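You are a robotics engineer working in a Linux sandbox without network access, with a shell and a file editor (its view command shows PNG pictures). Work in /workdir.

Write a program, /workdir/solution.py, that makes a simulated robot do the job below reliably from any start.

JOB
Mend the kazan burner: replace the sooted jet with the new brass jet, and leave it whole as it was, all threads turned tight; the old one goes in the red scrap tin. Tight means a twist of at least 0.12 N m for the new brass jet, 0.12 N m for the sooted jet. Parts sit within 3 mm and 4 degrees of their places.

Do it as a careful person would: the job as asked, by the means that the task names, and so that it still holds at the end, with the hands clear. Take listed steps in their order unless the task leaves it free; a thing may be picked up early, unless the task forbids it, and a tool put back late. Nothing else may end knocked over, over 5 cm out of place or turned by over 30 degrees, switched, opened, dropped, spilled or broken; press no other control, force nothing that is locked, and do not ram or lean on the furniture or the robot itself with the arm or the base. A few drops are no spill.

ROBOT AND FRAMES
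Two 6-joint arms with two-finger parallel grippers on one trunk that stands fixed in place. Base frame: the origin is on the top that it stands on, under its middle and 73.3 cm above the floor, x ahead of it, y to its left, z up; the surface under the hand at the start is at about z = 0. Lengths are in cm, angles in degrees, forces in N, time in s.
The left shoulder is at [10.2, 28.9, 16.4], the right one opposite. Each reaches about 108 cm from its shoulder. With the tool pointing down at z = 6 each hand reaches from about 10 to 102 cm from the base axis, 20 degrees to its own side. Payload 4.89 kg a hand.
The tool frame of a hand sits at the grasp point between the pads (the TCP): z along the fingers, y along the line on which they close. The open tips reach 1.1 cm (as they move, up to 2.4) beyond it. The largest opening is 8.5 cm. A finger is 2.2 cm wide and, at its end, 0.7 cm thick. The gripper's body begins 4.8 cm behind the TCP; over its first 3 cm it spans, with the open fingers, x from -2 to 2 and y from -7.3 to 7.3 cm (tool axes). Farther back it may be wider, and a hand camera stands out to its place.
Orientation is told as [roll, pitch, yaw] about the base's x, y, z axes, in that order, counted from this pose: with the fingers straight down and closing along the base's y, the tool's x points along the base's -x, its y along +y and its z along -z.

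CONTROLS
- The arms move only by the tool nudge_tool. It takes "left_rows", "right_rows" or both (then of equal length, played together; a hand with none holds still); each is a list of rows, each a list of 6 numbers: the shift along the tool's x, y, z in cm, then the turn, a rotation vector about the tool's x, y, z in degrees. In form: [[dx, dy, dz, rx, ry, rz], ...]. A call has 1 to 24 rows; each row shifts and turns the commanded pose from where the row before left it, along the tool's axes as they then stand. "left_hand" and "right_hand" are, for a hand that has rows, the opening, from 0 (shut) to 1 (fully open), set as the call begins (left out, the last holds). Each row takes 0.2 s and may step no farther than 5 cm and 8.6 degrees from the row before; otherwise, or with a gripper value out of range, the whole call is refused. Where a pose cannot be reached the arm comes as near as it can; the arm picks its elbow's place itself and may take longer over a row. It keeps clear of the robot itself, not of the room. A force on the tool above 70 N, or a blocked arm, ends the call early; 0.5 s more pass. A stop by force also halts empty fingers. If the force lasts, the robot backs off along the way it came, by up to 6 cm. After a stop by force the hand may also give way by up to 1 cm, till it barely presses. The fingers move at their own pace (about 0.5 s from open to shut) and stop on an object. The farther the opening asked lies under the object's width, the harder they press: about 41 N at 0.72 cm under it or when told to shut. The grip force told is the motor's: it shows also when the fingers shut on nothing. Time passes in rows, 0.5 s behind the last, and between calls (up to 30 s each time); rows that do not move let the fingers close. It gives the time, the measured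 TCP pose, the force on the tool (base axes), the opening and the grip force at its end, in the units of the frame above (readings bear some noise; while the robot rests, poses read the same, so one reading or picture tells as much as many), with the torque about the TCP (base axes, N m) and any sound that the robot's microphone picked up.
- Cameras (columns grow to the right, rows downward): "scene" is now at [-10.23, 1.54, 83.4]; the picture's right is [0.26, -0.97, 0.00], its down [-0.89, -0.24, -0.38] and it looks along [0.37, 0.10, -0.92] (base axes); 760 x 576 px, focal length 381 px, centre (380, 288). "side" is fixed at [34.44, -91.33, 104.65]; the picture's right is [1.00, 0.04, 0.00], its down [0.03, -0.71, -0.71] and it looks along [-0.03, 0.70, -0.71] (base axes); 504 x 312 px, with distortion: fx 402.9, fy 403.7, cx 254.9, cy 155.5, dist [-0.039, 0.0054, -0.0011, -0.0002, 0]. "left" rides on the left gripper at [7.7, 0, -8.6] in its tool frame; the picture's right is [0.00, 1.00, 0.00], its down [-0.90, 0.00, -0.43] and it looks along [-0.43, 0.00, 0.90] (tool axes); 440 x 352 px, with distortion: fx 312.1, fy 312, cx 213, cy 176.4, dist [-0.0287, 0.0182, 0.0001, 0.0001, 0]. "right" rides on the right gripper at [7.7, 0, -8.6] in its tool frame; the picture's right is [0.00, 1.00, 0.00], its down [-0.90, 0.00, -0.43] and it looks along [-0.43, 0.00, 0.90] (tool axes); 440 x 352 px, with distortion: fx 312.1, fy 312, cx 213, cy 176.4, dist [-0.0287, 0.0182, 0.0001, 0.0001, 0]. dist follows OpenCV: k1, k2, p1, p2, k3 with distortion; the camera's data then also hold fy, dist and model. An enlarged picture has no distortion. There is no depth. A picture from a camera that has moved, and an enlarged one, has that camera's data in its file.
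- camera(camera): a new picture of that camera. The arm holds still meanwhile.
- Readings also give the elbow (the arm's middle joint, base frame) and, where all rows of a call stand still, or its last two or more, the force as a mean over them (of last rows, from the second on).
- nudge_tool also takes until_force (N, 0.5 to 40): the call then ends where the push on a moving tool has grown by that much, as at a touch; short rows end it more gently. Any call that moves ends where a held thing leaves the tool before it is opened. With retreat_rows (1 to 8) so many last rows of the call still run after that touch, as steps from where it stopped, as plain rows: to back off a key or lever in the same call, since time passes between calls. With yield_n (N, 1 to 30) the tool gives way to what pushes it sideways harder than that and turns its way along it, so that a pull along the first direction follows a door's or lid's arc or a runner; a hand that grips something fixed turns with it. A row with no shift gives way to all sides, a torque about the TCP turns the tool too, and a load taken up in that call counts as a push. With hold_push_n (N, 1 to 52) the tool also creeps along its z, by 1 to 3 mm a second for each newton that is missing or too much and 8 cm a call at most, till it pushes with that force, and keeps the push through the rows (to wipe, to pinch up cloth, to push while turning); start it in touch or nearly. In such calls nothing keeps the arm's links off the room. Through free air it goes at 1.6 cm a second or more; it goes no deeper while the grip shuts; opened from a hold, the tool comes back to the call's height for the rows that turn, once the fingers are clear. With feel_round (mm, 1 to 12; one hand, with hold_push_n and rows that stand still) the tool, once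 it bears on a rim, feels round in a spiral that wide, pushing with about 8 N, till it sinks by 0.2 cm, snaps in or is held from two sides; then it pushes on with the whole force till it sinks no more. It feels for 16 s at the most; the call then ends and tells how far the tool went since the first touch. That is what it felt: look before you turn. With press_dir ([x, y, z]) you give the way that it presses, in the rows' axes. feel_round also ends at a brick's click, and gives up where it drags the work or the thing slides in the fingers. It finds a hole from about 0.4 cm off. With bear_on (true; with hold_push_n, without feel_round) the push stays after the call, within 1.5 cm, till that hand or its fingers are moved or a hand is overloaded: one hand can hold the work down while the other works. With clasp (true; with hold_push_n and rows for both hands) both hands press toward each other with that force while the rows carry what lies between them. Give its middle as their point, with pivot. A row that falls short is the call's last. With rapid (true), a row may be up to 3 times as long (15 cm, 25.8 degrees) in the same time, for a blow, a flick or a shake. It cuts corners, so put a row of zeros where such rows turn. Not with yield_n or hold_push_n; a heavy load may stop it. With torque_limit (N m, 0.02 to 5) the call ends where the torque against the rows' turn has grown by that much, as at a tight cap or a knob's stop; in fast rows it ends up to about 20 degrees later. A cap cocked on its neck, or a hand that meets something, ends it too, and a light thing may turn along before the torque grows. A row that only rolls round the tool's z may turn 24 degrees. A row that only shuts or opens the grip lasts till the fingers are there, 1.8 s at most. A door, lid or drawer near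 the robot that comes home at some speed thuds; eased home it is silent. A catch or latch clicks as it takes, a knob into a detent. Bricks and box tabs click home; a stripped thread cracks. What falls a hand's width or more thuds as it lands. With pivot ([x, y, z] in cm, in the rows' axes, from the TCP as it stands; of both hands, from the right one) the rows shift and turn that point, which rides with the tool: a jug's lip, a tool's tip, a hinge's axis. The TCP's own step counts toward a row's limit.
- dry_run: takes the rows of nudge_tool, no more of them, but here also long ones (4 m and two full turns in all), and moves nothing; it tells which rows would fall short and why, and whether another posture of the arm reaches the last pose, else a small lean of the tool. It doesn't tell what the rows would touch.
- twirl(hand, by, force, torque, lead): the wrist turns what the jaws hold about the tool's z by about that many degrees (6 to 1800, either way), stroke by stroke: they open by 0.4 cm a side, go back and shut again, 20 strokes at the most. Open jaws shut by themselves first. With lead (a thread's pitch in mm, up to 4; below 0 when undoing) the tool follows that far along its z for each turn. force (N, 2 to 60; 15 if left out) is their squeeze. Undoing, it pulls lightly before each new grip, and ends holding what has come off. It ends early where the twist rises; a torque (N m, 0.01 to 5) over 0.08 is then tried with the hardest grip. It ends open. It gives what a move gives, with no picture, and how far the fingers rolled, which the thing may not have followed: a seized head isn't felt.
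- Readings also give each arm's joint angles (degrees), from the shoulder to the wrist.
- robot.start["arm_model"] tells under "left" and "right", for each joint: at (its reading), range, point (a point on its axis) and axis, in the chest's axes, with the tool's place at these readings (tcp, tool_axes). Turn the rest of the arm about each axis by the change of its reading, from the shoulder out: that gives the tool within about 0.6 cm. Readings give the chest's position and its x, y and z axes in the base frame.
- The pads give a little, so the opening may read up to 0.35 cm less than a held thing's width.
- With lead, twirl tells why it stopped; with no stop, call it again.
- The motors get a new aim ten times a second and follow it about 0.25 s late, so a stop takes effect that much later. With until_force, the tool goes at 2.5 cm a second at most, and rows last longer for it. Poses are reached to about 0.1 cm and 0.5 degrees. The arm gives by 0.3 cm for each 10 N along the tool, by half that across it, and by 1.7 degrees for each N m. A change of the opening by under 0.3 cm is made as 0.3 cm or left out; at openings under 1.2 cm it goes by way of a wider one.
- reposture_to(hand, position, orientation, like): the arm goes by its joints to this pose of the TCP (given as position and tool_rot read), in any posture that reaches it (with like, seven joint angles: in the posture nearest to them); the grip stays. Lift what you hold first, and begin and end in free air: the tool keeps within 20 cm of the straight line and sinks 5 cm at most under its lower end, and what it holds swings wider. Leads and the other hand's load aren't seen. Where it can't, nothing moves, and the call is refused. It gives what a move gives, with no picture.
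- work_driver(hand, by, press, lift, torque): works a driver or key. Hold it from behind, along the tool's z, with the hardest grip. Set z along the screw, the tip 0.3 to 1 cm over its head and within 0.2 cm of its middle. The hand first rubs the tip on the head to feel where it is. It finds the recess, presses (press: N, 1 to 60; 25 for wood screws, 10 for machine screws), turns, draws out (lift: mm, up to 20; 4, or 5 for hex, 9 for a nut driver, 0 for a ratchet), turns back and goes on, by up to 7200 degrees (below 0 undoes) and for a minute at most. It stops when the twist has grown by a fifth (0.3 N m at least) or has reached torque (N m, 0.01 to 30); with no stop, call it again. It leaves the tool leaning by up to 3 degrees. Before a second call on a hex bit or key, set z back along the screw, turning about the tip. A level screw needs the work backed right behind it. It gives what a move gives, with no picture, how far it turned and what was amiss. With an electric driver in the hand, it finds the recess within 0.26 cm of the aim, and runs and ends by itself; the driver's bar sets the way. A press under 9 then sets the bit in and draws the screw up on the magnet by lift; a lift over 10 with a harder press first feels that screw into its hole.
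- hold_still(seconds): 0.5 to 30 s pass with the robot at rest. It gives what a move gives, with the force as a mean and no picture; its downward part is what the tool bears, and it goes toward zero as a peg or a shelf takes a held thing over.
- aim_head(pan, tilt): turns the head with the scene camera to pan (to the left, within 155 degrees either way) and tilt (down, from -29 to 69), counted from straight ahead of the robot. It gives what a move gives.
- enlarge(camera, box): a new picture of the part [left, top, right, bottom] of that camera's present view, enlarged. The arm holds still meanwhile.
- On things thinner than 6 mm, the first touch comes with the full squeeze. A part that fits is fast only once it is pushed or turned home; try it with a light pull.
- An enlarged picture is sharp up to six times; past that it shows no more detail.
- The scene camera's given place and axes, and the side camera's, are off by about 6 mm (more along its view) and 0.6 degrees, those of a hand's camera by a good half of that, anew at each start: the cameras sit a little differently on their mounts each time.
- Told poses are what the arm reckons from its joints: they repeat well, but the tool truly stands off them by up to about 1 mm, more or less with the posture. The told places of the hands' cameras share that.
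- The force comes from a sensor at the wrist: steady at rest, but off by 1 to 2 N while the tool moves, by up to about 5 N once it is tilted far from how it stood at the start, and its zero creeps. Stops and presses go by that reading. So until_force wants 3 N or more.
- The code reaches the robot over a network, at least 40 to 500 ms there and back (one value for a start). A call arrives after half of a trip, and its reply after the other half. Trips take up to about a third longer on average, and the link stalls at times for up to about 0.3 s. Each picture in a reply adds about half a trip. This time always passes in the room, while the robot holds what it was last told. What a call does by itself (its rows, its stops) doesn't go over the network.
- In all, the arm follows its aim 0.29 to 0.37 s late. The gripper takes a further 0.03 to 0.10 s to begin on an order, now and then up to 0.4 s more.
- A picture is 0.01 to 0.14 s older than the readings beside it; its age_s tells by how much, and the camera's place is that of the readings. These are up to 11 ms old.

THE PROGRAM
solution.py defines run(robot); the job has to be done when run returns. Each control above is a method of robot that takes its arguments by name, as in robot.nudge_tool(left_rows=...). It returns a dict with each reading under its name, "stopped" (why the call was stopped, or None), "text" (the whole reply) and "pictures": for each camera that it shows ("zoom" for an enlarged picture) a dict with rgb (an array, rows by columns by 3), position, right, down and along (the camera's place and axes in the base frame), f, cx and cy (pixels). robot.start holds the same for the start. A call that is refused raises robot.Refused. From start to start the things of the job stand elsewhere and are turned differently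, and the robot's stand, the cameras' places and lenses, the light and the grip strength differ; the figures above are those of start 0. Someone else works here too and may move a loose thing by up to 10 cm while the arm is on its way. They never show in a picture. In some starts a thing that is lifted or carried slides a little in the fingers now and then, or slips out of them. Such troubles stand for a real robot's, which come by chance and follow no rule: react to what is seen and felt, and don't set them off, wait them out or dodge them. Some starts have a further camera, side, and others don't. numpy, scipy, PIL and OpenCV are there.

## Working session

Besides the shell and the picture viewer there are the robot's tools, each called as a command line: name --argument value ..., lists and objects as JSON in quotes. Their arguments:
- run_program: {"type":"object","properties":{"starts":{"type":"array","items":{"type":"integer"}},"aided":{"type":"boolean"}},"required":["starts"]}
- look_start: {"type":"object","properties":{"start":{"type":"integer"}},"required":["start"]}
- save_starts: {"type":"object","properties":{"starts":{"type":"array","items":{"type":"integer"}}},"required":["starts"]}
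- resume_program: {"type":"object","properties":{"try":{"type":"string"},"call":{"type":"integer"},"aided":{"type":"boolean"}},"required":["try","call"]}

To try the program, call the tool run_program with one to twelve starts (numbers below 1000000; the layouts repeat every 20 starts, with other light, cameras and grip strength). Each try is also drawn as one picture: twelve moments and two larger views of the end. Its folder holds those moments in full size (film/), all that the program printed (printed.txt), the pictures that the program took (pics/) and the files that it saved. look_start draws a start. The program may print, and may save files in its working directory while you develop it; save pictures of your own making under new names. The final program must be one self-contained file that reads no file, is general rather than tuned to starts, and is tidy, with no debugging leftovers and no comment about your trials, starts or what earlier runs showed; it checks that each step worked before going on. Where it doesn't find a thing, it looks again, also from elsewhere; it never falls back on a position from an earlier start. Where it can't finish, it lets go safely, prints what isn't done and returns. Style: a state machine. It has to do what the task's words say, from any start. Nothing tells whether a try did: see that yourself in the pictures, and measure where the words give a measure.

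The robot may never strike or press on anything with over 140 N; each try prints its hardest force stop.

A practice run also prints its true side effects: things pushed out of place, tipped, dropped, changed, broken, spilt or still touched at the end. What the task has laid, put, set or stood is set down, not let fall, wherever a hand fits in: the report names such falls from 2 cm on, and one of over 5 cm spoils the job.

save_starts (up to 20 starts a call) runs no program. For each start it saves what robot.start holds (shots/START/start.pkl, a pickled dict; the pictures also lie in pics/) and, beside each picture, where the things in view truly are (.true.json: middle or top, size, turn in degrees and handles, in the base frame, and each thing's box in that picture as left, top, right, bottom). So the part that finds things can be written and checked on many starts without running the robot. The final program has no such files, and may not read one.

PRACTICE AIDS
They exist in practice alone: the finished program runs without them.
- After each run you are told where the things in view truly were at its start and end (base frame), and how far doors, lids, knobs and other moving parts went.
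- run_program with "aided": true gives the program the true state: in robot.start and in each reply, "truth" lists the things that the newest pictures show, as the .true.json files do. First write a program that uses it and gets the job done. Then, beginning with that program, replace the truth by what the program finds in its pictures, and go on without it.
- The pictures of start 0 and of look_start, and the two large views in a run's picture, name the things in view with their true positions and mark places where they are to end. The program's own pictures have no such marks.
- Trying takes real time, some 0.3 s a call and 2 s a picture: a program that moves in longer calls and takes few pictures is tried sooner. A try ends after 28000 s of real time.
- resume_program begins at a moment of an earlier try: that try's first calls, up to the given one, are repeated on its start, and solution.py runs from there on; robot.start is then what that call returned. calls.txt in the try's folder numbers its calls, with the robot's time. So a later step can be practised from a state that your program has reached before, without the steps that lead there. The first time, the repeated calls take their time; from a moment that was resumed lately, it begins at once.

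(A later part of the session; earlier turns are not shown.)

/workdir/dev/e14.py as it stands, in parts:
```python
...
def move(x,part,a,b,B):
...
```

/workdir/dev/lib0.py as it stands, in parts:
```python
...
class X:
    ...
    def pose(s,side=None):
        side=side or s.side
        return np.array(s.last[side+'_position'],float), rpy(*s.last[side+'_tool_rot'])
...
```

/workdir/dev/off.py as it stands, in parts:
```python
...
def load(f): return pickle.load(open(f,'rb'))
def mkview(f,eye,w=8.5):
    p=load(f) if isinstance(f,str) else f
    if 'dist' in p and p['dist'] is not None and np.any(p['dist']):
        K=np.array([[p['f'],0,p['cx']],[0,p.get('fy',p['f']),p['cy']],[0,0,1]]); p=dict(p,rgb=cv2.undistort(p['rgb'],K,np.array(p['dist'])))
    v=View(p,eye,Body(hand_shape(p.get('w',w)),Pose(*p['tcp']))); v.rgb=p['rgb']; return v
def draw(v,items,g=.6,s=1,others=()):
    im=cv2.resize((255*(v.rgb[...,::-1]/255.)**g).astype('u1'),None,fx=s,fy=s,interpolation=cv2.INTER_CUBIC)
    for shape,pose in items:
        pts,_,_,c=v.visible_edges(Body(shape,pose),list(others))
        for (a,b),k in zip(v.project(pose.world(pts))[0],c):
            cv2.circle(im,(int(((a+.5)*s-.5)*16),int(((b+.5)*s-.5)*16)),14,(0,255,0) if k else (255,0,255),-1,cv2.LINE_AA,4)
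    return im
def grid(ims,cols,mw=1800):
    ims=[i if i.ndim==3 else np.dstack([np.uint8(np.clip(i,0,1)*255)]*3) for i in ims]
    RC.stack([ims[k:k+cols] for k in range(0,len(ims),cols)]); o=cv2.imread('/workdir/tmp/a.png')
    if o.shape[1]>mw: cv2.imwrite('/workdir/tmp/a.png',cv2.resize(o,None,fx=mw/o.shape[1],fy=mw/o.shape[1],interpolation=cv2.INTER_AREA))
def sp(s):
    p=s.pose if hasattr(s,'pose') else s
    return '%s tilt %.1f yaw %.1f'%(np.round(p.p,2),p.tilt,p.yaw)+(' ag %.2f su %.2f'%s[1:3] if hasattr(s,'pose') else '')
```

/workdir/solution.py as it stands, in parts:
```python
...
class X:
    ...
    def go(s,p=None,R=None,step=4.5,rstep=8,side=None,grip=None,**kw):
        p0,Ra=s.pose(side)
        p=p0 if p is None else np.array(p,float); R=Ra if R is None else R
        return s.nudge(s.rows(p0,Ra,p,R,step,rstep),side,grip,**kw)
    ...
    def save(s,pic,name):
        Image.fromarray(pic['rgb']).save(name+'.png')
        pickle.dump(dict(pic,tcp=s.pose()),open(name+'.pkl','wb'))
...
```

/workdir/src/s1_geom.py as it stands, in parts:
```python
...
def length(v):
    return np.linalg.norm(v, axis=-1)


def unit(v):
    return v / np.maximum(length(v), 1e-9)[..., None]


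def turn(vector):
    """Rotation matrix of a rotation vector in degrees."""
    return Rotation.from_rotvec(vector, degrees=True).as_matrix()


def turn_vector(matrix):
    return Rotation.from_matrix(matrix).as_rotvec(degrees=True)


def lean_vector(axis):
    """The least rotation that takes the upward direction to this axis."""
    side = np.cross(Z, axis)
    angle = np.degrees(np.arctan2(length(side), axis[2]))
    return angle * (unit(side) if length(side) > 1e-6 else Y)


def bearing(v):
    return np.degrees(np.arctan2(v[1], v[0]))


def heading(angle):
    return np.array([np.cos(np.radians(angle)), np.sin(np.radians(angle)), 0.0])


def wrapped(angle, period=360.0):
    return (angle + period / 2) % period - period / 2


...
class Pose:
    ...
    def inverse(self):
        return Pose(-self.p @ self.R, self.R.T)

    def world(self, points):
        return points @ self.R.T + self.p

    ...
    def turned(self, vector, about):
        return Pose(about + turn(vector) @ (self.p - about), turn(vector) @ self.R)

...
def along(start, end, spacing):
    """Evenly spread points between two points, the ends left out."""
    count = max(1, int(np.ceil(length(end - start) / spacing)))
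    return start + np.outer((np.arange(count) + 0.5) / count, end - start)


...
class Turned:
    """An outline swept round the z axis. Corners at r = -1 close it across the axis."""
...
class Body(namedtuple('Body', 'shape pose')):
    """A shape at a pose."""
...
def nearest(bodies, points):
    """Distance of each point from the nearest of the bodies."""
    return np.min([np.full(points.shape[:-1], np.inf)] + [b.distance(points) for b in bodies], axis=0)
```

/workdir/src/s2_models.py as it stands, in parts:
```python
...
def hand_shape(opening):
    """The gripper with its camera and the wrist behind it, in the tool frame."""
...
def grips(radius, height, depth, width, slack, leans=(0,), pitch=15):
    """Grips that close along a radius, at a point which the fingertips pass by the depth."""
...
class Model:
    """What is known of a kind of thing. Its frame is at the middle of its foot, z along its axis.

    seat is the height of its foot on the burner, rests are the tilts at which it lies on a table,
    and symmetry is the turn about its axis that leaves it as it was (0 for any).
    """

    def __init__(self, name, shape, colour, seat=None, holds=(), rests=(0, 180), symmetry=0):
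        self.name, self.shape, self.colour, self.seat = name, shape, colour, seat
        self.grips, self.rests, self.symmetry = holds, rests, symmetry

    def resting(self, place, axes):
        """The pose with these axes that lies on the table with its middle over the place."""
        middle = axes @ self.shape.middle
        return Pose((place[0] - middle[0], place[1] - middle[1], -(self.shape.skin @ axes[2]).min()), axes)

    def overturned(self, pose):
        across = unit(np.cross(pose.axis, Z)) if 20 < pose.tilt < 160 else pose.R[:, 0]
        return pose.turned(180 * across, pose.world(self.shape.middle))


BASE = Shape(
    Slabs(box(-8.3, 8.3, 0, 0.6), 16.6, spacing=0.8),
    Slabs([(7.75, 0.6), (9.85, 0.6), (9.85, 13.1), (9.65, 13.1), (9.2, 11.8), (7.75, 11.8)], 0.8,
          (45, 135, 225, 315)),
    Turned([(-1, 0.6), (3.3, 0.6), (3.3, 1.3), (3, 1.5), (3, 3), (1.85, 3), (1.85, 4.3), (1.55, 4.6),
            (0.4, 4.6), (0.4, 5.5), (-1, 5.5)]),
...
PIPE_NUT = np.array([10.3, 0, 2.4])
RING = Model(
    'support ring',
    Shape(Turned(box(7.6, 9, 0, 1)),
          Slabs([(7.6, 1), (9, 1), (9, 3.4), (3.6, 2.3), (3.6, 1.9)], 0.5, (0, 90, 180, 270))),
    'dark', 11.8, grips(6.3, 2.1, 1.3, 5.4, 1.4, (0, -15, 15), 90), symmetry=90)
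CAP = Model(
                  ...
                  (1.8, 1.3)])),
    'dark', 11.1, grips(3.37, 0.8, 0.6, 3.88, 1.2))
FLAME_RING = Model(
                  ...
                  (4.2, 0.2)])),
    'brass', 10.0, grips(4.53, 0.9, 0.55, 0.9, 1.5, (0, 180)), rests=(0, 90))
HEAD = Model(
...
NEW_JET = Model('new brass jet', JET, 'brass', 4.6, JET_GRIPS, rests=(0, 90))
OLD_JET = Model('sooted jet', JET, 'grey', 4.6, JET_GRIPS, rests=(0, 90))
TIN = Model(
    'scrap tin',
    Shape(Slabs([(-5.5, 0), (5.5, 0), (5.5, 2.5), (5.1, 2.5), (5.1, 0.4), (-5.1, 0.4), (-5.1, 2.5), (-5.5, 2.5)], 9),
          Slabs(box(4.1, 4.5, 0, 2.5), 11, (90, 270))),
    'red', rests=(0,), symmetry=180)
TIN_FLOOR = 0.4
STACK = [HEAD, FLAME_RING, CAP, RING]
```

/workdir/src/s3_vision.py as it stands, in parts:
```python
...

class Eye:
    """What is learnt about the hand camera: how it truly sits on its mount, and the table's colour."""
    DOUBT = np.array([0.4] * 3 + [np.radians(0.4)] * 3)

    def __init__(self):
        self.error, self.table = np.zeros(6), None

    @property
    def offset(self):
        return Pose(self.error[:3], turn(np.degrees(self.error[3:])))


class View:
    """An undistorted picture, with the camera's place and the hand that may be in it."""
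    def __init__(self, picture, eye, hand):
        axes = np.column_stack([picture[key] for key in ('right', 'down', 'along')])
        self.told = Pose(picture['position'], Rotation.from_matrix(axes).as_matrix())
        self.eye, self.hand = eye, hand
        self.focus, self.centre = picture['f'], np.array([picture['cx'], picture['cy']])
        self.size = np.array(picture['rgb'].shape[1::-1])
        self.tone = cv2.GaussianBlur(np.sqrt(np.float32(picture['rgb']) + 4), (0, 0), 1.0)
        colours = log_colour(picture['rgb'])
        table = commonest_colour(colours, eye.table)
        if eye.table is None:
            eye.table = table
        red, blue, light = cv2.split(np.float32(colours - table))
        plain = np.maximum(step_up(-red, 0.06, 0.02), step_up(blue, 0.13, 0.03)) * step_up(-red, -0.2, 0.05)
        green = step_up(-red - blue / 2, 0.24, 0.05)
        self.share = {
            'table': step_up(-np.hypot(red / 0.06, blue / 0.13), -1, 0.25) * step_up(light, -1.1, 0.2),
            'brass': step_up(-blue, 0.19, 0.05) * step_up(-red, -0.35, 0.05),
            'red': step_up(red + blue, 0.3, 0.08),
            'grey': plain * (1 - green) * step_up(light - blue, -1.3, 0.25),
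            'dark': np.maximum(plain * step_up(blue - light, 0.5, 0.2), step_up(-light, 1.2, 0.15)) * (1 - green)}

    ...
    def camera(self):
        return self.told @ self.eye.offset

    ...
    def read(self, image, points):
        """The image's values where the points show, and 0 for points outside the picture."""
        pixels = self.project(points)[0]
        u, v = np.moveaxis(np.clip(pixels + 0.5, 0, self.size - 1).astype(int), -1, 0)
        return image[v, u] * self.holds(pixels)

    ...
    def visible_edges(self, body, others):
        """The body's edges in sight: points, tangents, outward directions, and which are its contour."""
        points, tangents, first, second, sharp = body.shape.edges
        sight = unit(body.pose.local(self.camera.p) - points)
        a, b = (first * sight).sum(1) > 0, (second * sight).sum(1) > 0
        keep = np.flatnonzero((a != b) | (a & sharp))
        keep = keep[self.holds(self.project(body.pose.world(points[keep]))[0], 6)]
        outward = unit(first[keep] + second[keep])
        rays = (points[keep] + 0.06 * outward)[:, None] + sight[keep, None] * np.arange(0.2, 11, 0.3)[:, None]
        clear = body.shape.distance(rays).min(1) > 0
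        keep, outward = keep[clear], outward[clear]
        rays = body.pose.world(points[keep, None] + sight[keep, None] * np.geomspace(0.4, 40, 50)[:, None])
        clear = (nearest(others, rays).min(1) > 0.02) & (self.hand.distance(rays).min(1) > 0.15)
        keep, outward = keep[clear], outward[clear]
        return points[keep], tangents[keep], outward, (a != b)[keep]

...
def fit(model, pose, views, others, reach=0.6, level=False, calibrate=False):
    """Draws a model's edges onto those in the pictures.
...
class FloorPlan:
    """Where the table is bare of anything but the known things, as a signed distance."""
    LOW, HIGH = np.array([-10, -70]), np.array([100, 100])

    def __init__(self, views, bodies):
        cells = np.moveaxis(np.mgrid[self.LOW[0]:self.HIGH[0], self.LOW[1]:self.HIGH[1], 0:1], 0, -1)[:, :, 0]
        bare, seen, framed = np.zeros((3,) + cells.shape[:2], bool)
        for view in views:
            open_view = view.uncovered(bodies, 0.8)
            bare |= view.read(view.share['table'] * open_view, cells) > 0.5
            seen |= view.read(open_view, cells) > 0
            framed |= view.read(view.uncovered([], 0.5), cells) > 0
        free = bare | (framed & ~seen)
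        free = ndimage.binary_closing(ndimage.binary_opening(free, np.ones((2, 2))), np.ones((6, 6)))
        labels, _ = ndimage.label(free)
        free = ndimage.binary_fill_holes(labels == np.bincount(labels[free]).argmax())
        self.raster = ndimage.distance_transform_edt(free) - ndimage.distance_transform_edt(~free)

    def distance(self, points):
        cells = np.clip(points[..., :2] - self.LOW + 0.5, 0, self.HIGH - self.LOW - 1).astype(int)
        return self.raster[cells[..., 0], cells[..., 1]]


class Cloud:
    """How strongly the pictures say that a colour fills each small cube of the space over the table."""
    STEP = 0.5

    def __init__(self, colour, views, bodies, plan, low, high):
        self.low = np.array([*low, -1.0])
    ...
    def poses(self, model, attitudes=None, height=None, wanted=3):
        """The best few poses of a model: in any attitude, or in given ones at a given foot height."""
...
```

View /workdir/tmp/a.png

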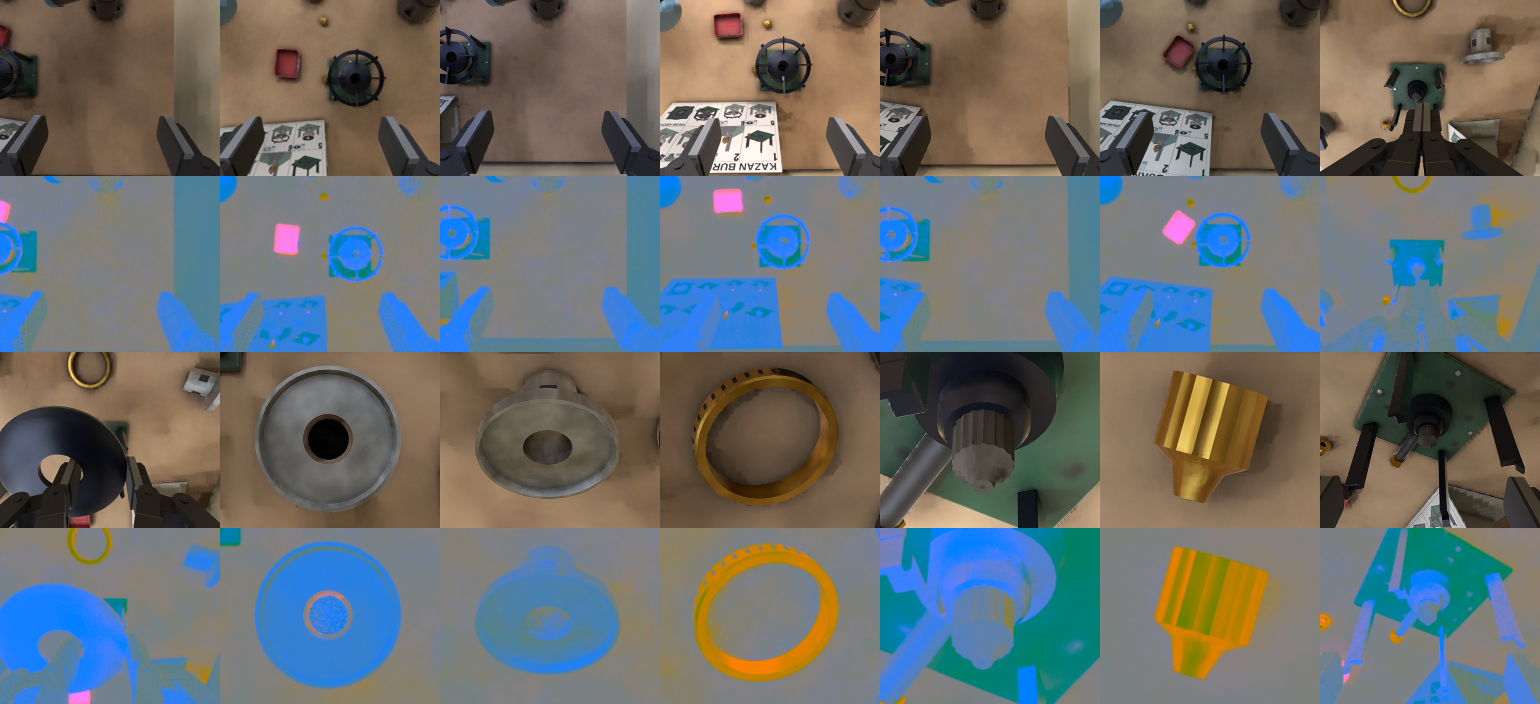

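```bash
cd /workdir; ls src; cat > dev/t1.py <<'E'
exec(open('dev/off.py').read())
ims=[]
for k in (3,5,9,11,12,16):
    d=f'runs/015_start{k}/'; eye=Eye(); sv=[mkview(d+f'sv{j}.pkl',eye) for j in (0,1,2)]; cal=[mkview(d+f'cal{j}.pkl',eye) for j in range(4)]
    tr=load(d+'truth.pkl')
    t=time.time(); c=Cloud('dark',sv,[],None,(5,-40),(70,70)); ps=c.poses(RING,0,11.8); t1=time.time()-t
    s=fit(RING,ps[0],sv,[],level=True); s2=fit(RING,s.pose,cal,[],1.0,level=True,calibrate=True)
    print(k,[v.get('centre') if isinstance(v,dict) else v for n,v in tr.items() if 'support' in n],sp(ps[0]),'|',sp(s),'|',sp(s2),eye.error[:3].round(2),np.degrees(eye.error[3:]).round(2),'%.1f %.1f'%(t1,time.time()-t-t1))
    print('    free',sp(fit(RING,s2.pose,cal,[],.3)),'| cap',sp(fit(CAP,s2.pose+[0,0,-.7],cal,[Body(RING.shape,s2.pose)],.3)))
    if k in(9,): ims+=[draw(v,[(RING.shape,s2.pose)]) for v in cal]+[cal[0].share['dark'],cal[3].share['dark'],sv[1].share['table'],sv[1].share['brass']]
grid(ims,4)
E
python3 dev/t1.py
```

```text
s1_geom.py
s2_models.py
s3_vision.py
3 [[37.0, 5.0, 13.5]] [37.26  4.5  11.8 ] tilt 0.0 yaw -84.3 | [37.08  4.61 11.8 ] tilt 0.0 yaw -90.3 ag 0.59 su 0.51 | [37.08  4.61 11.8 ] tilt 0.0 yaw -90.3 ag 0.00 su 0.00 [0. 0. 0.] [0. 0. 0.] 0.8 0.1
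    free [37.08  4.61 11.8 ] tilt 0.0 yaw -90.3 ag 0.00 su 0.00 | cap [37.08  4.61 11.1 ] tilt 0.0 yaw -90.3 ag 0.00 su 0.00
5 [[37.0, 15.0, 13.5]] [36.51 14.53 11.8 ] tilt 0.0 yaw -140.5 | [36.5  14.59 11.8 ] tilt 0.0 yaw -140.9 ag 0.30 su 0.26 | [36.5  14.59 11.8 ] tilt 0.0 yaw -140.9 ag 0.00 su 0.00 [0. 0. 0.] [0. 0. 0.] 0.7 0.1
    free [36.5  14.59 11.8 ] tilt 0.0 yaw -140.9 ag 0.00 su 0.00 | cap [36.5  14.59 11.1 ] tilt 0.0 yaw -140.9 ag 0.00 su 0.00
9 [[32.0, 10.0, 13.5]] [31.56  9.98 11.8 ] tilt 0.0 yaw -89.7 | [31.68  9.86 11.8 ] tilt 0.0 yaw -89.9 ag 0.65 su 0.54 | [31.68  9.86 11.8 ] tilt 0.0 yaw -89.9 ag 0.00 su 0.00 [0. 0. 0.] [0. 0. 0.] 0.7 0.1
    free [31.68  9.86 11.8 ] tilt 0.0 yaw -89.9 ag 0.00 su 0.00 | cap [31.68  9.86 11.1 ] tilt 0.0 yaw -89.9 ag 0.00 su 0.00
11 [[32.0, 10.0, 13.5]] [32.41 10.4  11.8 ] tilt 0.0 yaw 179.5 | [32.39 10.35 11.8 ] tilt 0.0 yaw -179.3 ag 0.60 su 0.49 | [32.39 10.35 11.8 ] tilt 0.0 yaw -179.3 ag 0.00 su 0.00 [0. 0. 0.] [0. 0. 0.] 0.7 0.1
    free [32.39 10.35 11.8 ] tilt 0.0 yaw -179.3 ag 0.00 su 0.00 | cap [32.39 10.35 11.1 ] tilt 0.0 yaw -179.3 ag 0.00 su 0.00
12 [[32.0, 10.0, 13.5]] [32.18 10.24 11.8 ] tilt 0.0 yaw -89.7 | [32.07 10.29 11.8 ] tilt 0.0 yaw -89.5 ag 0.50 su 0.44 | [32.07 10.29 11.8 ] tilt 0.0 yaw -89.5 ag 0.00 su 0.00 [0. 0. 0.] [0. 0. 0.] 0.7 0.1
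    free [32.07 10.29 11.8 ] tilt 0.0 yaw -89.5 ag 0.00 su 0.00 | cap [32.07 10.29 11.1 ] tilt 0.0 yaw -89.5 ag 0.00 su 0.00
16 [[32.0, 10.0, 13.5]] [31.82 10.12 11.8 ] tilt 0.0 yaw -92.4 | [31.78 10.12 11.8 ] tilt 0.0 yaw -90.4 ag 0.57 su 0.47 | [31.78 10.12 11.8 ] tilt 0.0 yaw -90.4 ag 0.00 su 0.00 [0. 0. 0.] [0. 0. 0.] 0.7 0.1
    free [31.78 10.12 11.8 ] tilt 0.0 yaw -90.4 ag 0.00 su 0.00 | cap [31.78 10.12 11.1 ] tilt 0.0 yaw -90.4 ag 0.00 su 0.00
```

```bash
cd /workdir; python3 - <<'E'
s=open('src/s3_vision.py').read()
a="""        rays = body.pose.world(points[keep, None] + sight[keep, None] * np.geomspace(0.4, 40, 50)[:, None])
        clear = (nearest(others, rays).min(1) > 0.02) & (self.hand.distance(rays).min(1) > 0.15)
"""
b="""        start, way = body.pose.world(points[keep, None]), sight[keep, None] @ body.pose.R.T
        clear = nearest(others, start + way * np.arange(0.4, 14, 0.4)[:, None]).min(1) > 0.02
        last = np.minimum(np.arange(4, 15, 0.5), length(start - self.camera.p))[..., None]
        clear &= self.hand.distance(self.camera.p - way * last).min(1) > 0.15
"""
assert a in s; open('src/s3_vision.py','w').write(s.replace(a,b))
s=open('dev/t1.py').read()
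s=s.replace("s=fit(RING,ps[0],sv,[],level=True);","s=max((fit(RING,ps[0].turned(a*Z,ps[0].p),sv,[],level=True) for a in (0,45)),key=lambda s:s.agreement);")
open('dev/t1.py','w').write(s)
E
python3 dev/t1.py
```

```text
3 [[37.0, 5.0, 13.5]] [37.26  4.5  11.8 ] tilt 0.0 yaw -84.3 | [37.08  4.61 11.8 ] tilt 0.0 yaw -90.3 ag 0.59 su 0.51 | [36.97  4.93 11.8 ] tilt 0.0 yaw -90.3 ag 0.73 su 0.61 [ 0.29 -0.04  0.55] [ 0.09  0.09 -0.02] 0.8 0.2
    free [36.97  4.94 11.82] tilt 0.2 yaw -90.3 ag 0.73 su 0.61 | cap [36.98  4.92 10.97] tilt 0.8 yaw -90.3 ag 0.84 su 0.84
5 [[37.0, 15.0, 13.5]] [36.51 14.53 11.8 ] tilt 0.0 yaw -140.5 | [36.52 14.5  11.8 ] tilt 0.0 yaw -91.6 ag 0.41 su 0.37 | [36.97 15.07 11.8 ] tilt 0.0 yaw -90.1 ag 0.67 su 0.55 [0.34 0.08 1.07] [-0.07  0.18 -0.01] 0.6 0.2
    free [36.97 15.07 11.89] tilt 0.1 yaw -90.1 ag 0.68 su 0.55 | cap [36.96 15.07 10.83] tilt 1.1 yaw -90.1 ag 0.84 su 0.85
9 [[32.0, 10.0, 13.5]] [31.56  9.98 11.8 ] tilt 0.0 yaw -89.7 | [31.68  9.86 11.8 ] tilt 0.0 yaw -89.9 ag 0.65 su 0.54 | [32.    9.85 11.8 ] tilt 0.0 yaw -90.1 ag 0.73 su 0.61 [-0.07  0.25  0.52] [-0.05  0.01  0.01] 0.6 0.2
    free [32.    9.85 11.81] tilt 0.2 yaw -90.1 ag 0.73 su 0.61 | cap [32.01  9.84 10.94] tilt 0.5 yaw -90.1 ag 0.86 su 0.86
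11 [[32.0, 10.0, 13.5]] [32.41 10.4  11.8 ] tilt 0.0 yaw 179.5 | [32.39 10.35 11.8 ] tilt 0.0 yaw -179.3 ag 0.60 su 0.49 | [32.07  9.9  11.8 ] tilt 0.0 yaw -179.5 ag 0.72 su 0.60 [-0.46 -0.22  0.2 ] [ 0.14 -0.17  0.02] 0.6 0.2
    free [32.07  9.9  11.8 ] tilt 0.3 yaw -179.5 ag 0.72 su 0.61 | cap [32.08  9.89 10.88] tilt 1.2 yaw -179.5 ag 0.79 su 0.77
12 [[32.0, 10.0, 13.5]] [32.18 10.24 11.8 ] tilt 0.0 yaw -89.7 | [32.07 10.29 11.8 ] tilt 0.0 yaw -89.5 ag 0.50 su 0.44 | [32.07 10.1  11.8 ] tilt 0.0 yaw -89.8 ag 0.73 su 0.61 [-0.08  0.01  1.16] [ 0.1  -0.09 -0.01] 0.7 0.2
    free [32.08 10.1  11.86] tilt 0.3 yaw -89.8 ag 0.73 su 0.62 | cap [32.08 10.09 10.99] tilt 0.6 yaw -89.8 ag 0.86 su 0.87
16 [[32.0, 10.0, 13.5]] [31.82 10.12 11.8 ] tilt 0.0 yaw -92.4 | [31.78 10.12 11.8 ] tilt 0.0 yaw -90.4 ag 0.57 su 0.47 | [32.08  9.86 11.8 ] tilt 0.0 yaw -90.4 ag 0.73 su 0.61 [-0.08  0.15  0.46] [-0.03 -0.1  -0.02] 0.6 0.2
    free [32.08  9.86 11.81] tilt 0.2 yaw -90.4 ag 0.73 su 0.61 | cap [32.09  9.85 10.97] tilt 0.5 yaw -90.4 ag 0.86 su 0.86
```

View /workdir/tmp/a.png

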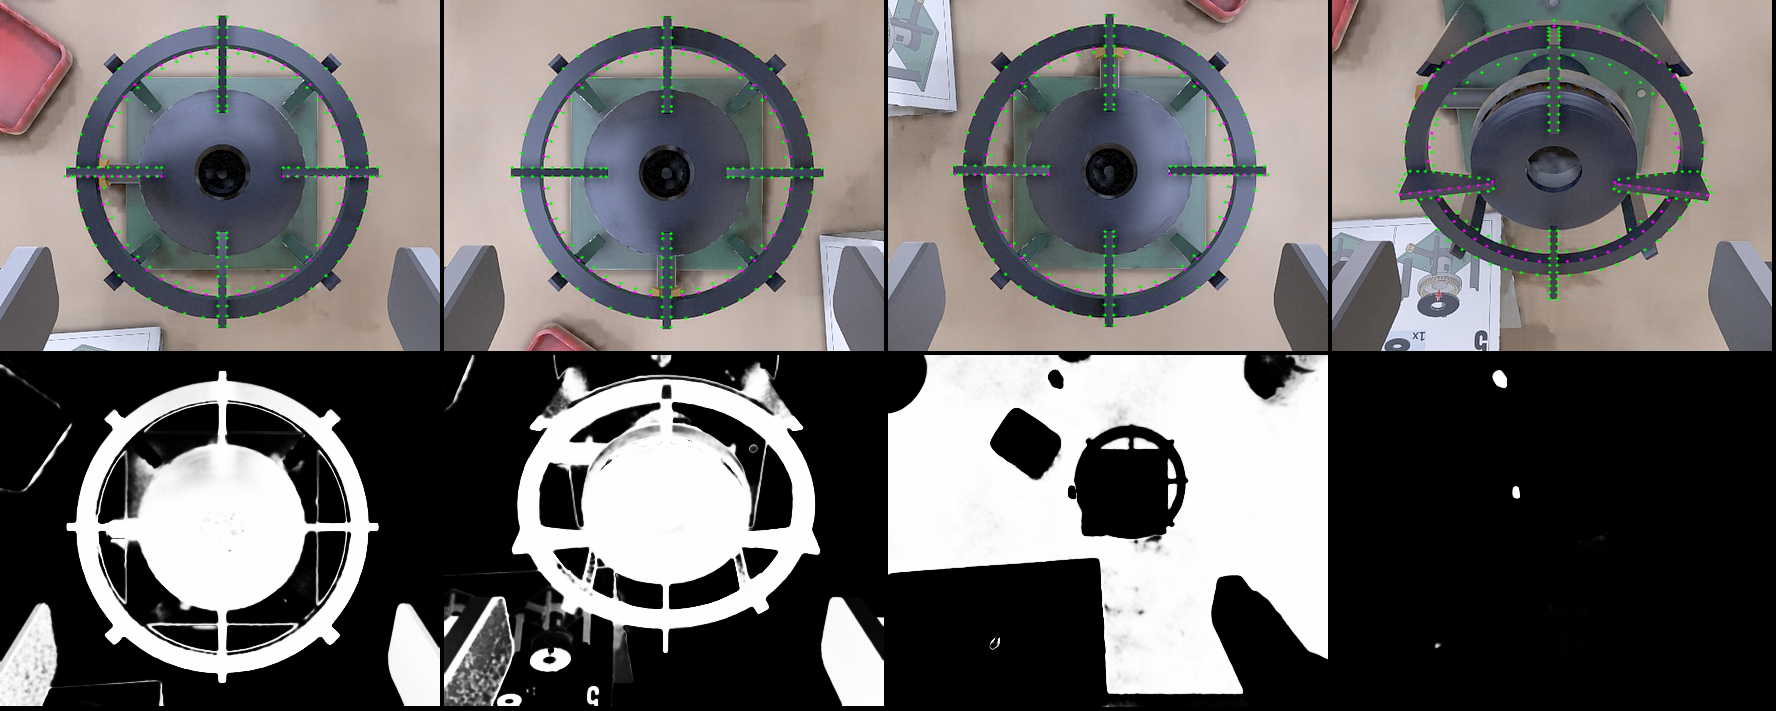

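```bash
cd /workdir; tail -3 runs/018_start7/calls.txt | cut -c1-400; grep -h -i -o "stop[a-z]*[^\"]\{0,160\}" runs/018_start7/calls.txt | sort | uniq -c | head; cat dev/e11.py | head -60; python3 - <<'E'
import pickle
s=pickle.load(open('/workdir/shots/0/start.pkl','rb'))
print({k:v for k,v in s['pictures']['left'].items() if k!='rgb'})
E
```

```text
21 40.5 s nudge_tool
22 42.6 s nudge_tool
23 42.8 s camera
def run(robot):
    x=X(robot); T={t['name']:t for t in robot.start['truth']}
    pickle.dump(T,open('truth.pkl','wb'))
    print(robot.start['pictures']['scene']['position'])
    B=np.array(T['burner head']['centre']); B[2]=0
    x.go(x.pose('right')[0]*[1,1,0]+[0,0,44],side='right'); x.go([38,-48,44],ori(0),side='right')
    def cam(C,yaw,tilt=0,side='left'):
        R=ori(yaw,25.5-tilt); x.go(np.array(C)-R@[7.7,0,-8.6],R,side=side); x.show('cam',side=side)
    x.go(x.pose()[0]*[1,1,0]+[0,0,44])
    cam([42,42,64],0); x.snap('sv0'); cam([40,5,64],0); x.snap('sv1'); cam([40,-12,64],0); x.snap('sv2')
    for i,(yaw,tilt,d) in enumerate([(0,0,30),(-90,0,30),(90,0,30),(0,35,28)]):
        p,R=x.aim(B+[0,0,12.5],d,yaw,tilt); x.go(p,R); x.go(p,R); x.show('view'); x.zoom(f'cal{i}',B+[0,0,12.5],11.0)
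    x.go([40,45,40],ori(0))
    jet=T.get('new brass jet'); tin=T['gorelka scrap']['top']
    print('tin',tin,'jet',jet and jet['centre'])
    for side in ('left','right'):
        goals=[('tin',np.array(tin)+[0,0,2.9],ori(0))]
        if jet:
            for f in (0,180): goals.append((f'jet{f}',np.array(jet['centre'])+[0,0,1.5],ori((jet['yaw']+f+180)%360-180)))
        for n,p,R in goals:
            p0,Ra=x.pose(side); hi=p*[1,1,0]+[0,0,25]
            rows=x.rows(p0,Ra,hi,R,12,25)+x.rows(hi,R,p,R,8,25)
            r=robot.dry_run(**{side+'_rows':rows}); print(side,n,len(rows),{k:v for k,v in r.items() if k not in('truth','pictures','stopped','text')} if n=='tin' and side=='left' else '',r['text'].replace('\n',' | '))
{'position': array([54.38, 46.1 , 43.61]), 'right': array([-5.e-04,  1.e+00, -8.e-04]), 'down': array([9.027e-01, 7.000e-04, 4.302e-01]), 'along': array([ 4.302e-01, -5.000e-04, -9.027e-01]), 'f': 312.1, 'cx': 213.0, 'cy': 176.4, 'fy': 312.0, 'dist': array([-0.0287,  0.0182,  0.0001,  0.0001,  0.    ]), 'model': 'radial', 'age_s': 0.017}
```

```bash
cd /workdir; cat > src/s4_arm.py <<'E'

# ----------------------------------------------------------------------------------------- arm

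TOUCHED, TWISTED, LOST, BLOCKED, SHORT = 'touched', 'twisted', 'lost', 'blocked', 'short'
Posture = namedtuple('Posture', 'pan twist links')


class Arm:
    """One arm: its readings, its reach, and its motions through absolute poses."""
    UPPER_ARM, FOREARM, WRIST, HAND = 42.5, 39.2, 10.0, 24.2
    LINK_RADIUS, NEAREST, TWIST_LIMIT = 5.5, 27.0, 168.0
    ROWS, ROW_TURN = 24, 8.0

    def __init__(self, robot, side):
        self.robot, self.side, self.reading = robot, side, robot.start
        model = robot.start['arm_model'][side]
        chest = Pose(robot.start['chest position'], np.array(robot.start['chest axes']).T)
        joints = chest.world(np.array(model['point']))
        self.root = joints[0]
        self.offset = (joints[6] - joints[0]) @ chest.R @ model['axis'][1]

    def read(self, name):
        return np.array(self.reading[f'{self.side}_{name}'], float)

    @property
    def tool(self):
        return Pose(self.read('position'),
                    Rotation.from_euler('xyz', self.read('tool_rot'), degrees=True).as_matrix() @ DOWN)

    @property
    def opening(self):
        return float(self.read('grip_width'))

    def posture(self, tool):
        """Shoulder pan, wrist twist and points along the outer links, or None out of reach."""
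        wrist = tool.p - self.HAND * tool.axis
        away = length((wrist - self.root)[:2])
        pan = bearing(wrist - self.root) - np.degrees(np.arcsin(np.clip(self.offset / away, -1, 1)))
        ahead, aside = heading(pan), heading(pan + 90)
        link = unit(np.cross(tool.axis, aside))
        knuckle = wrist - self.WRIST * link
        forward, upward = (knuckle - self.root) @ ahead, (knuckle - self.root) @ Z
        span = np.hypot(forward, upward)
        if (min(away, length((tool.p - self.root)[:2])) < self.NEAREST - 8 * (tool.p[2] > 25)
                or abs(tool.axis @ aside) > 0.95 or not 16 < span < self.UPPER_ARM + self.FOREARM - 1):
            return None
        rise = np.arctan2(upward, forward) + np.arccos(
            (self.UPPER_ARM ** 2 + span ** 2 - self.FOREARM ** 2) / (2 * self.UPPER_ARM * span))
        elbow = self.root + self.UPPER_ARM * (np.cos(rise) * ahead + np.sin(rise) * Z)
        twist = np.degrees(np.arctan2(np.cross(link, tool.R[:, 0]) @ tool.axis, -link @ tool.R[:, 0]))
        joint = knuckle - self.offset * aside
        return Posture(pan, twist, np.vstack([wrist, knuckle, (knuckle + joint) / 2, joint, along(joint, elbow, 8)]))

    def attitude(self, tool):
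        """The tool's lean and its spin, counted so that the wrist never winds past its stop."""
        lean = lean_vector(-tool.axis)
        spin = bearing((turn(-lean) @ tool.R @ DOWN)[:, 0])
        posture = self.posture(tool)
        middle = posture.pan + posture.twist if posture else bearing(tool.p - self.root)
        return np.append(lean[:2], middle + wrapped(spin - middle))

    def blend(self, start, end, step, swing):
        """Poses from start to end, at most a step and a swing apart."""
        first, last = self.attitude(start), self.attitude(end)
        angle = np.hypot(length(last[:2] - first[:2]), last[2] - first[2])
        count = max(1, int(np.ceil(max(length(end.p - start.p) / step, angle / swing))))
        poses = []
        for share in np.linspace(0, 1, count + 1):
            x, y, spin = first + share * (last - first)
            poses.append(Pose(start.p + share * (end.p - start.p), turn([x, y, 0]) @ turn(spin * Z) @ DOWN))
        return poses

    def rows(self, poses, step, swing):
        """Rows from the present pose through the poses. None among them is a pause."""
        rows, here = [], self.tool
        for pose in poses:
            if pose is None:
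                rows.append([0.0] * 6)
                continue
            shift, vector = pose.p - here.p, turn_vector(here.R.T @ pose.R)
            count = max(1, int(np.ceil(max(length(shift) / step, length(vector) / swing) - 1e-6)))
            for k in range(count):
                axes = here.R @ turn(vector * k / count)
                rows.append([*map(float, shift @ axes / count), *map(float, vector / count)])
            here = pose
        return rows

    def play(self, rows, opening=None, **options):
        """Plays rows and tells why they stopped, or None."""
        if opening is not None:
            options[f'{self.side}_hand'] = min(1.0, opening / 8.5)
        for first in range(0, len(rows), self.ROWS):
            self.reading = self.robot.nudge_tool(**{f'{self.side}_rows': rows[first:first + self.ROWS]}, **options)
            reason = self.reading['stopped']
            if reason:
                kinds = (('left the tool', LOST), ('torque', TWISTED), ('as much as was asked', TOUCHED))
                return next((kind for words, kind in kinds if words in reason), BLOCKED)
        return None

    def follow(self, poses, step, opening=None, **options):
        """Moves through the poses and tells why it did not get to the last, or None."""
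        stop = self.play(self.rows(poses, step, self.ROW_TURN), opening, **options)
        end = [pose for pose in poses if pose is not None][-1]
        missed = length(self.tool.p - end.p) > 1.0 or length(turn_vector(self.tool.R.T @ end.R)) > 4
        return stop or (SHORT if missed else None)

    def settle(self, pose):
        """Takes out what is left of the error after a longer move."""
        return self.follow([pose, None], 1.0)

    def set_fingers(self, opening):
        self.play([[0.0] * 6] * 2, opening)
        return self.opening

    def reaches(self, poses):
        """Asks the robot whether it can pass through these poses."""
        stops = [self.tool, *poses]
        path = [pose for a, b in zip(stops, stops[1:]) for pose in self.blend(a, b, 40, 70)[1:]]
        rows = self.rows(path, 100, 180)[:self.ROWS]
        return 'fall short' not in self.robot.dry_run(**{f'{self.side}_rows': rows})['text']

    def twirl(self, **options):
        self.reading = self.robot.twirl(hand=self.side, **options)
        return self.reading['stopped'] or ''


class HandCamera:
    """The camera on an arm's gripper."""

    def __init__(self, arm):
        picture = arm.robot.start['pictures'][arm.side]
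        self.arm, self.eye = arm, Eye()
        self.focus, self.centre = picture['f'], np.array([picture['cx'], picture['cy']])
        self.size = np.array(picture['rgb'].shape[1::-1])
        self.mount = arm.tool.inverse() @ camera_pose(picture)

    def aimed(self, point, distance, yaw, back, aside):
        """The tool pose that looks at a point from above, slanted back and aside by these angles."""
        axes = turn(yaw * Z) @ turn(-back * Y) @ turn(aside * X) @ np.column_stack([Y, X, -Z])
        return Pose(point - distance * axes[:, 2], axes) @ self.mount.inverse()

    def shoot(self, point=None, radius=None):
        """A view of all that the camera sees, or enlarged round a point."""
        low, high = np.zeros(2), self.size
        if point is not None:
            local = (self.arm.tool @ self.mount).local(point)
            middle = self.centre + self.focus * local[:2] / local[2]
            half = max(self.focus * radius / local[2], 30) * self.size / self.size[1]
            low, high = np.clip(middle - half, 0, self.size - 60), np.clip(middle + half, 60, self.size)
        reply = self.arm.robot.enlarge(camera=self.arm.side, box=[int(v) for v in (*low, *high)])
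        hand = Body(hand_shape(round(self.arm.opening, 1)), self.arm.tool)
        return View(reply['pictures']['zoom'], self.eye, hand)

E
python3 - <<'E'
s=open('/workdir/src/s3_vision.py').read()
a=s.index("        axes = np.column_stack([picture[key]"); b=s.index("        self.focus, self.centre = picture")
s=s[:a]+"        self.told, self.eye, self.hand = camera_pose(picture), eye, hand\n"+s[b:]
s=s.replace('''class Eye:''','''def camera_pose(picture):
    axes = np.column_stack([picture[key] for key in ('right', 'down', 'along')])
    return Pose(picture['position'], Rotation.from_matrix(axes).as_matrix())


class Eye:''')
s=s.replace('''        self.raster = ndimage.distance_transform_edt(free) - ndimage.distance_transform_edt(~free)
''','''        self.raster = ndimage.distance_transform_edt(free) - ndimage.distance_transform_edt(~free)
        self.far_corner = cells[free].max(0)[:2]
''')
s=s.replace('''        return self.raster[cells[..., 0], cells[..., 1]]
''','''        return self.raster[cells[..., 0], cells[..., 1]]

    def room(self, points):
        """Distance from what else stands on the table, and from the walls that may rise behind it."""
        height = points[..., 2]
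        clutter = np.maximum(self.distance(points) + np.clip(0.2 * height, 0, 3), height - self.CLUTTER_HEIGHT)
        return np.minimum(clutter, (self.far_corner - points[..., :2]).min(-1))
''')
s=s.replace('''    LOW, HIGH = np.array([-10, -70]), np.array([100, 100])
''','''    LOW, HIGH = np.array([-10, -70]), np.array([100, 100])
    CLUTTER_HEIGHT = 28
''')
open('/workdir/src/s3_vision.py','w').write(s)
s=open('/workdir/src/s2_models.py').read()
s=s.replace("Turned(box(7.6, 9, 0, 1)),","Turned(box(7.85, 9.15, 0, 1)),").replace("[(7.6, 1), (9, 1), (9, 3.4), (3.6, 2.3), (3.6, 1.9)]","[(7.85, 1), (9.05, 1), (9.05, 3.4), (3.6, 2.3), (3.6, 1.9)]")
s=s.replace("grips(6.3, 2.1, 1.3, 5.4, 1.4, (0, -15, 15), 90)","grips(6.35, 2.1, 1.25, 5.45, 1.4, (0, -15, 15), 90)")
s=s.replace("grips(3.37, 0.8, 0.6, 3.88, 1.2)","grips(3.37, 0.8, 0.62, 3.88, 1.2)")
s=s.replace("grips(4.53, 0.9, 0.55, 0.9, 1.5, (0, 180)), rests=(0, 90))","grips(4.53, 1.5, 0.52, 0.9, 1.5), rests=(0,), reversible=True)")
s=s.replace("rests=(0, 180), symmetry=0):","rests=(0, 180), symmetry=0, reversible=False):")
s=s.replace("self.grips, self.rests, self.symmetry = holds, rests, symmetry","self.grips, self.rests, self.symmetry, self.reversible = holds, rests, symmetry, reversible")
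s=s.replace("""    and symmetry is the turn about its axis that leaves it as it was (0 for any).""","""    symmetry is the turn about its axis that leaves it as it was (0 for any), and a reversible
    thing is the same either way up.""")
open('/workdir/src/s2_models.py','w').write(s)
E
cat > src/s5_plan.py <<'E'

# ------------------------------------------------------------------------------------ planning

class World:
    """Where everything was last seen or put."""

    def __init__(self):
        self.base, self.plan, self.poses = None, None, {}

    def body(self, model):
        return Body(model.shape, self.poses[model])

    def bodies(self, *without):
        loose = [self.body(model) for model in self.poses if model not in without]
        return loose + ([Body(BASE, self.base)] if self.base else [])

    def room(self, points, *without):
        """Distance of each point from the table and from all on it."""
        room = np.minimum(points[..., 2], nearest(self.bodies(*without), points))
        return np.minimum(room, self.plan.room(points)) if self.plan else room

    def seat(self, model):
        return self.base + model.seat * Z

    def seated(self, model, shift=0.2, drop=0.3, angle=2.5):
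        pose = self.poses[model]
        off = pose.world(model.shape.middle) - self.seat(model).world(model.shape.middle)
        twist = wrapped(pose.yaw - self.base.yaw, model.symmetry) if model.symmetry else 0
        return length(off[:2]) < shift and abs(off[2]) < drop and max(pose.tilt, abs(twist)) < angle

    def on_stud(self, jet):
        return jet in self.poses and self.seated(jet, 0.35, 0.75, 12)

    def standing(self, model):
        """Whether it stands upright on the table, out of the burner's way."""
        pose = self.poses[model]
        clear = Body(BASE, self.base).distance(self.body(model).skin).min() > 1.5
        return pose.tilt < 5 and abs(pose.p[2]) < 0.35 and clear

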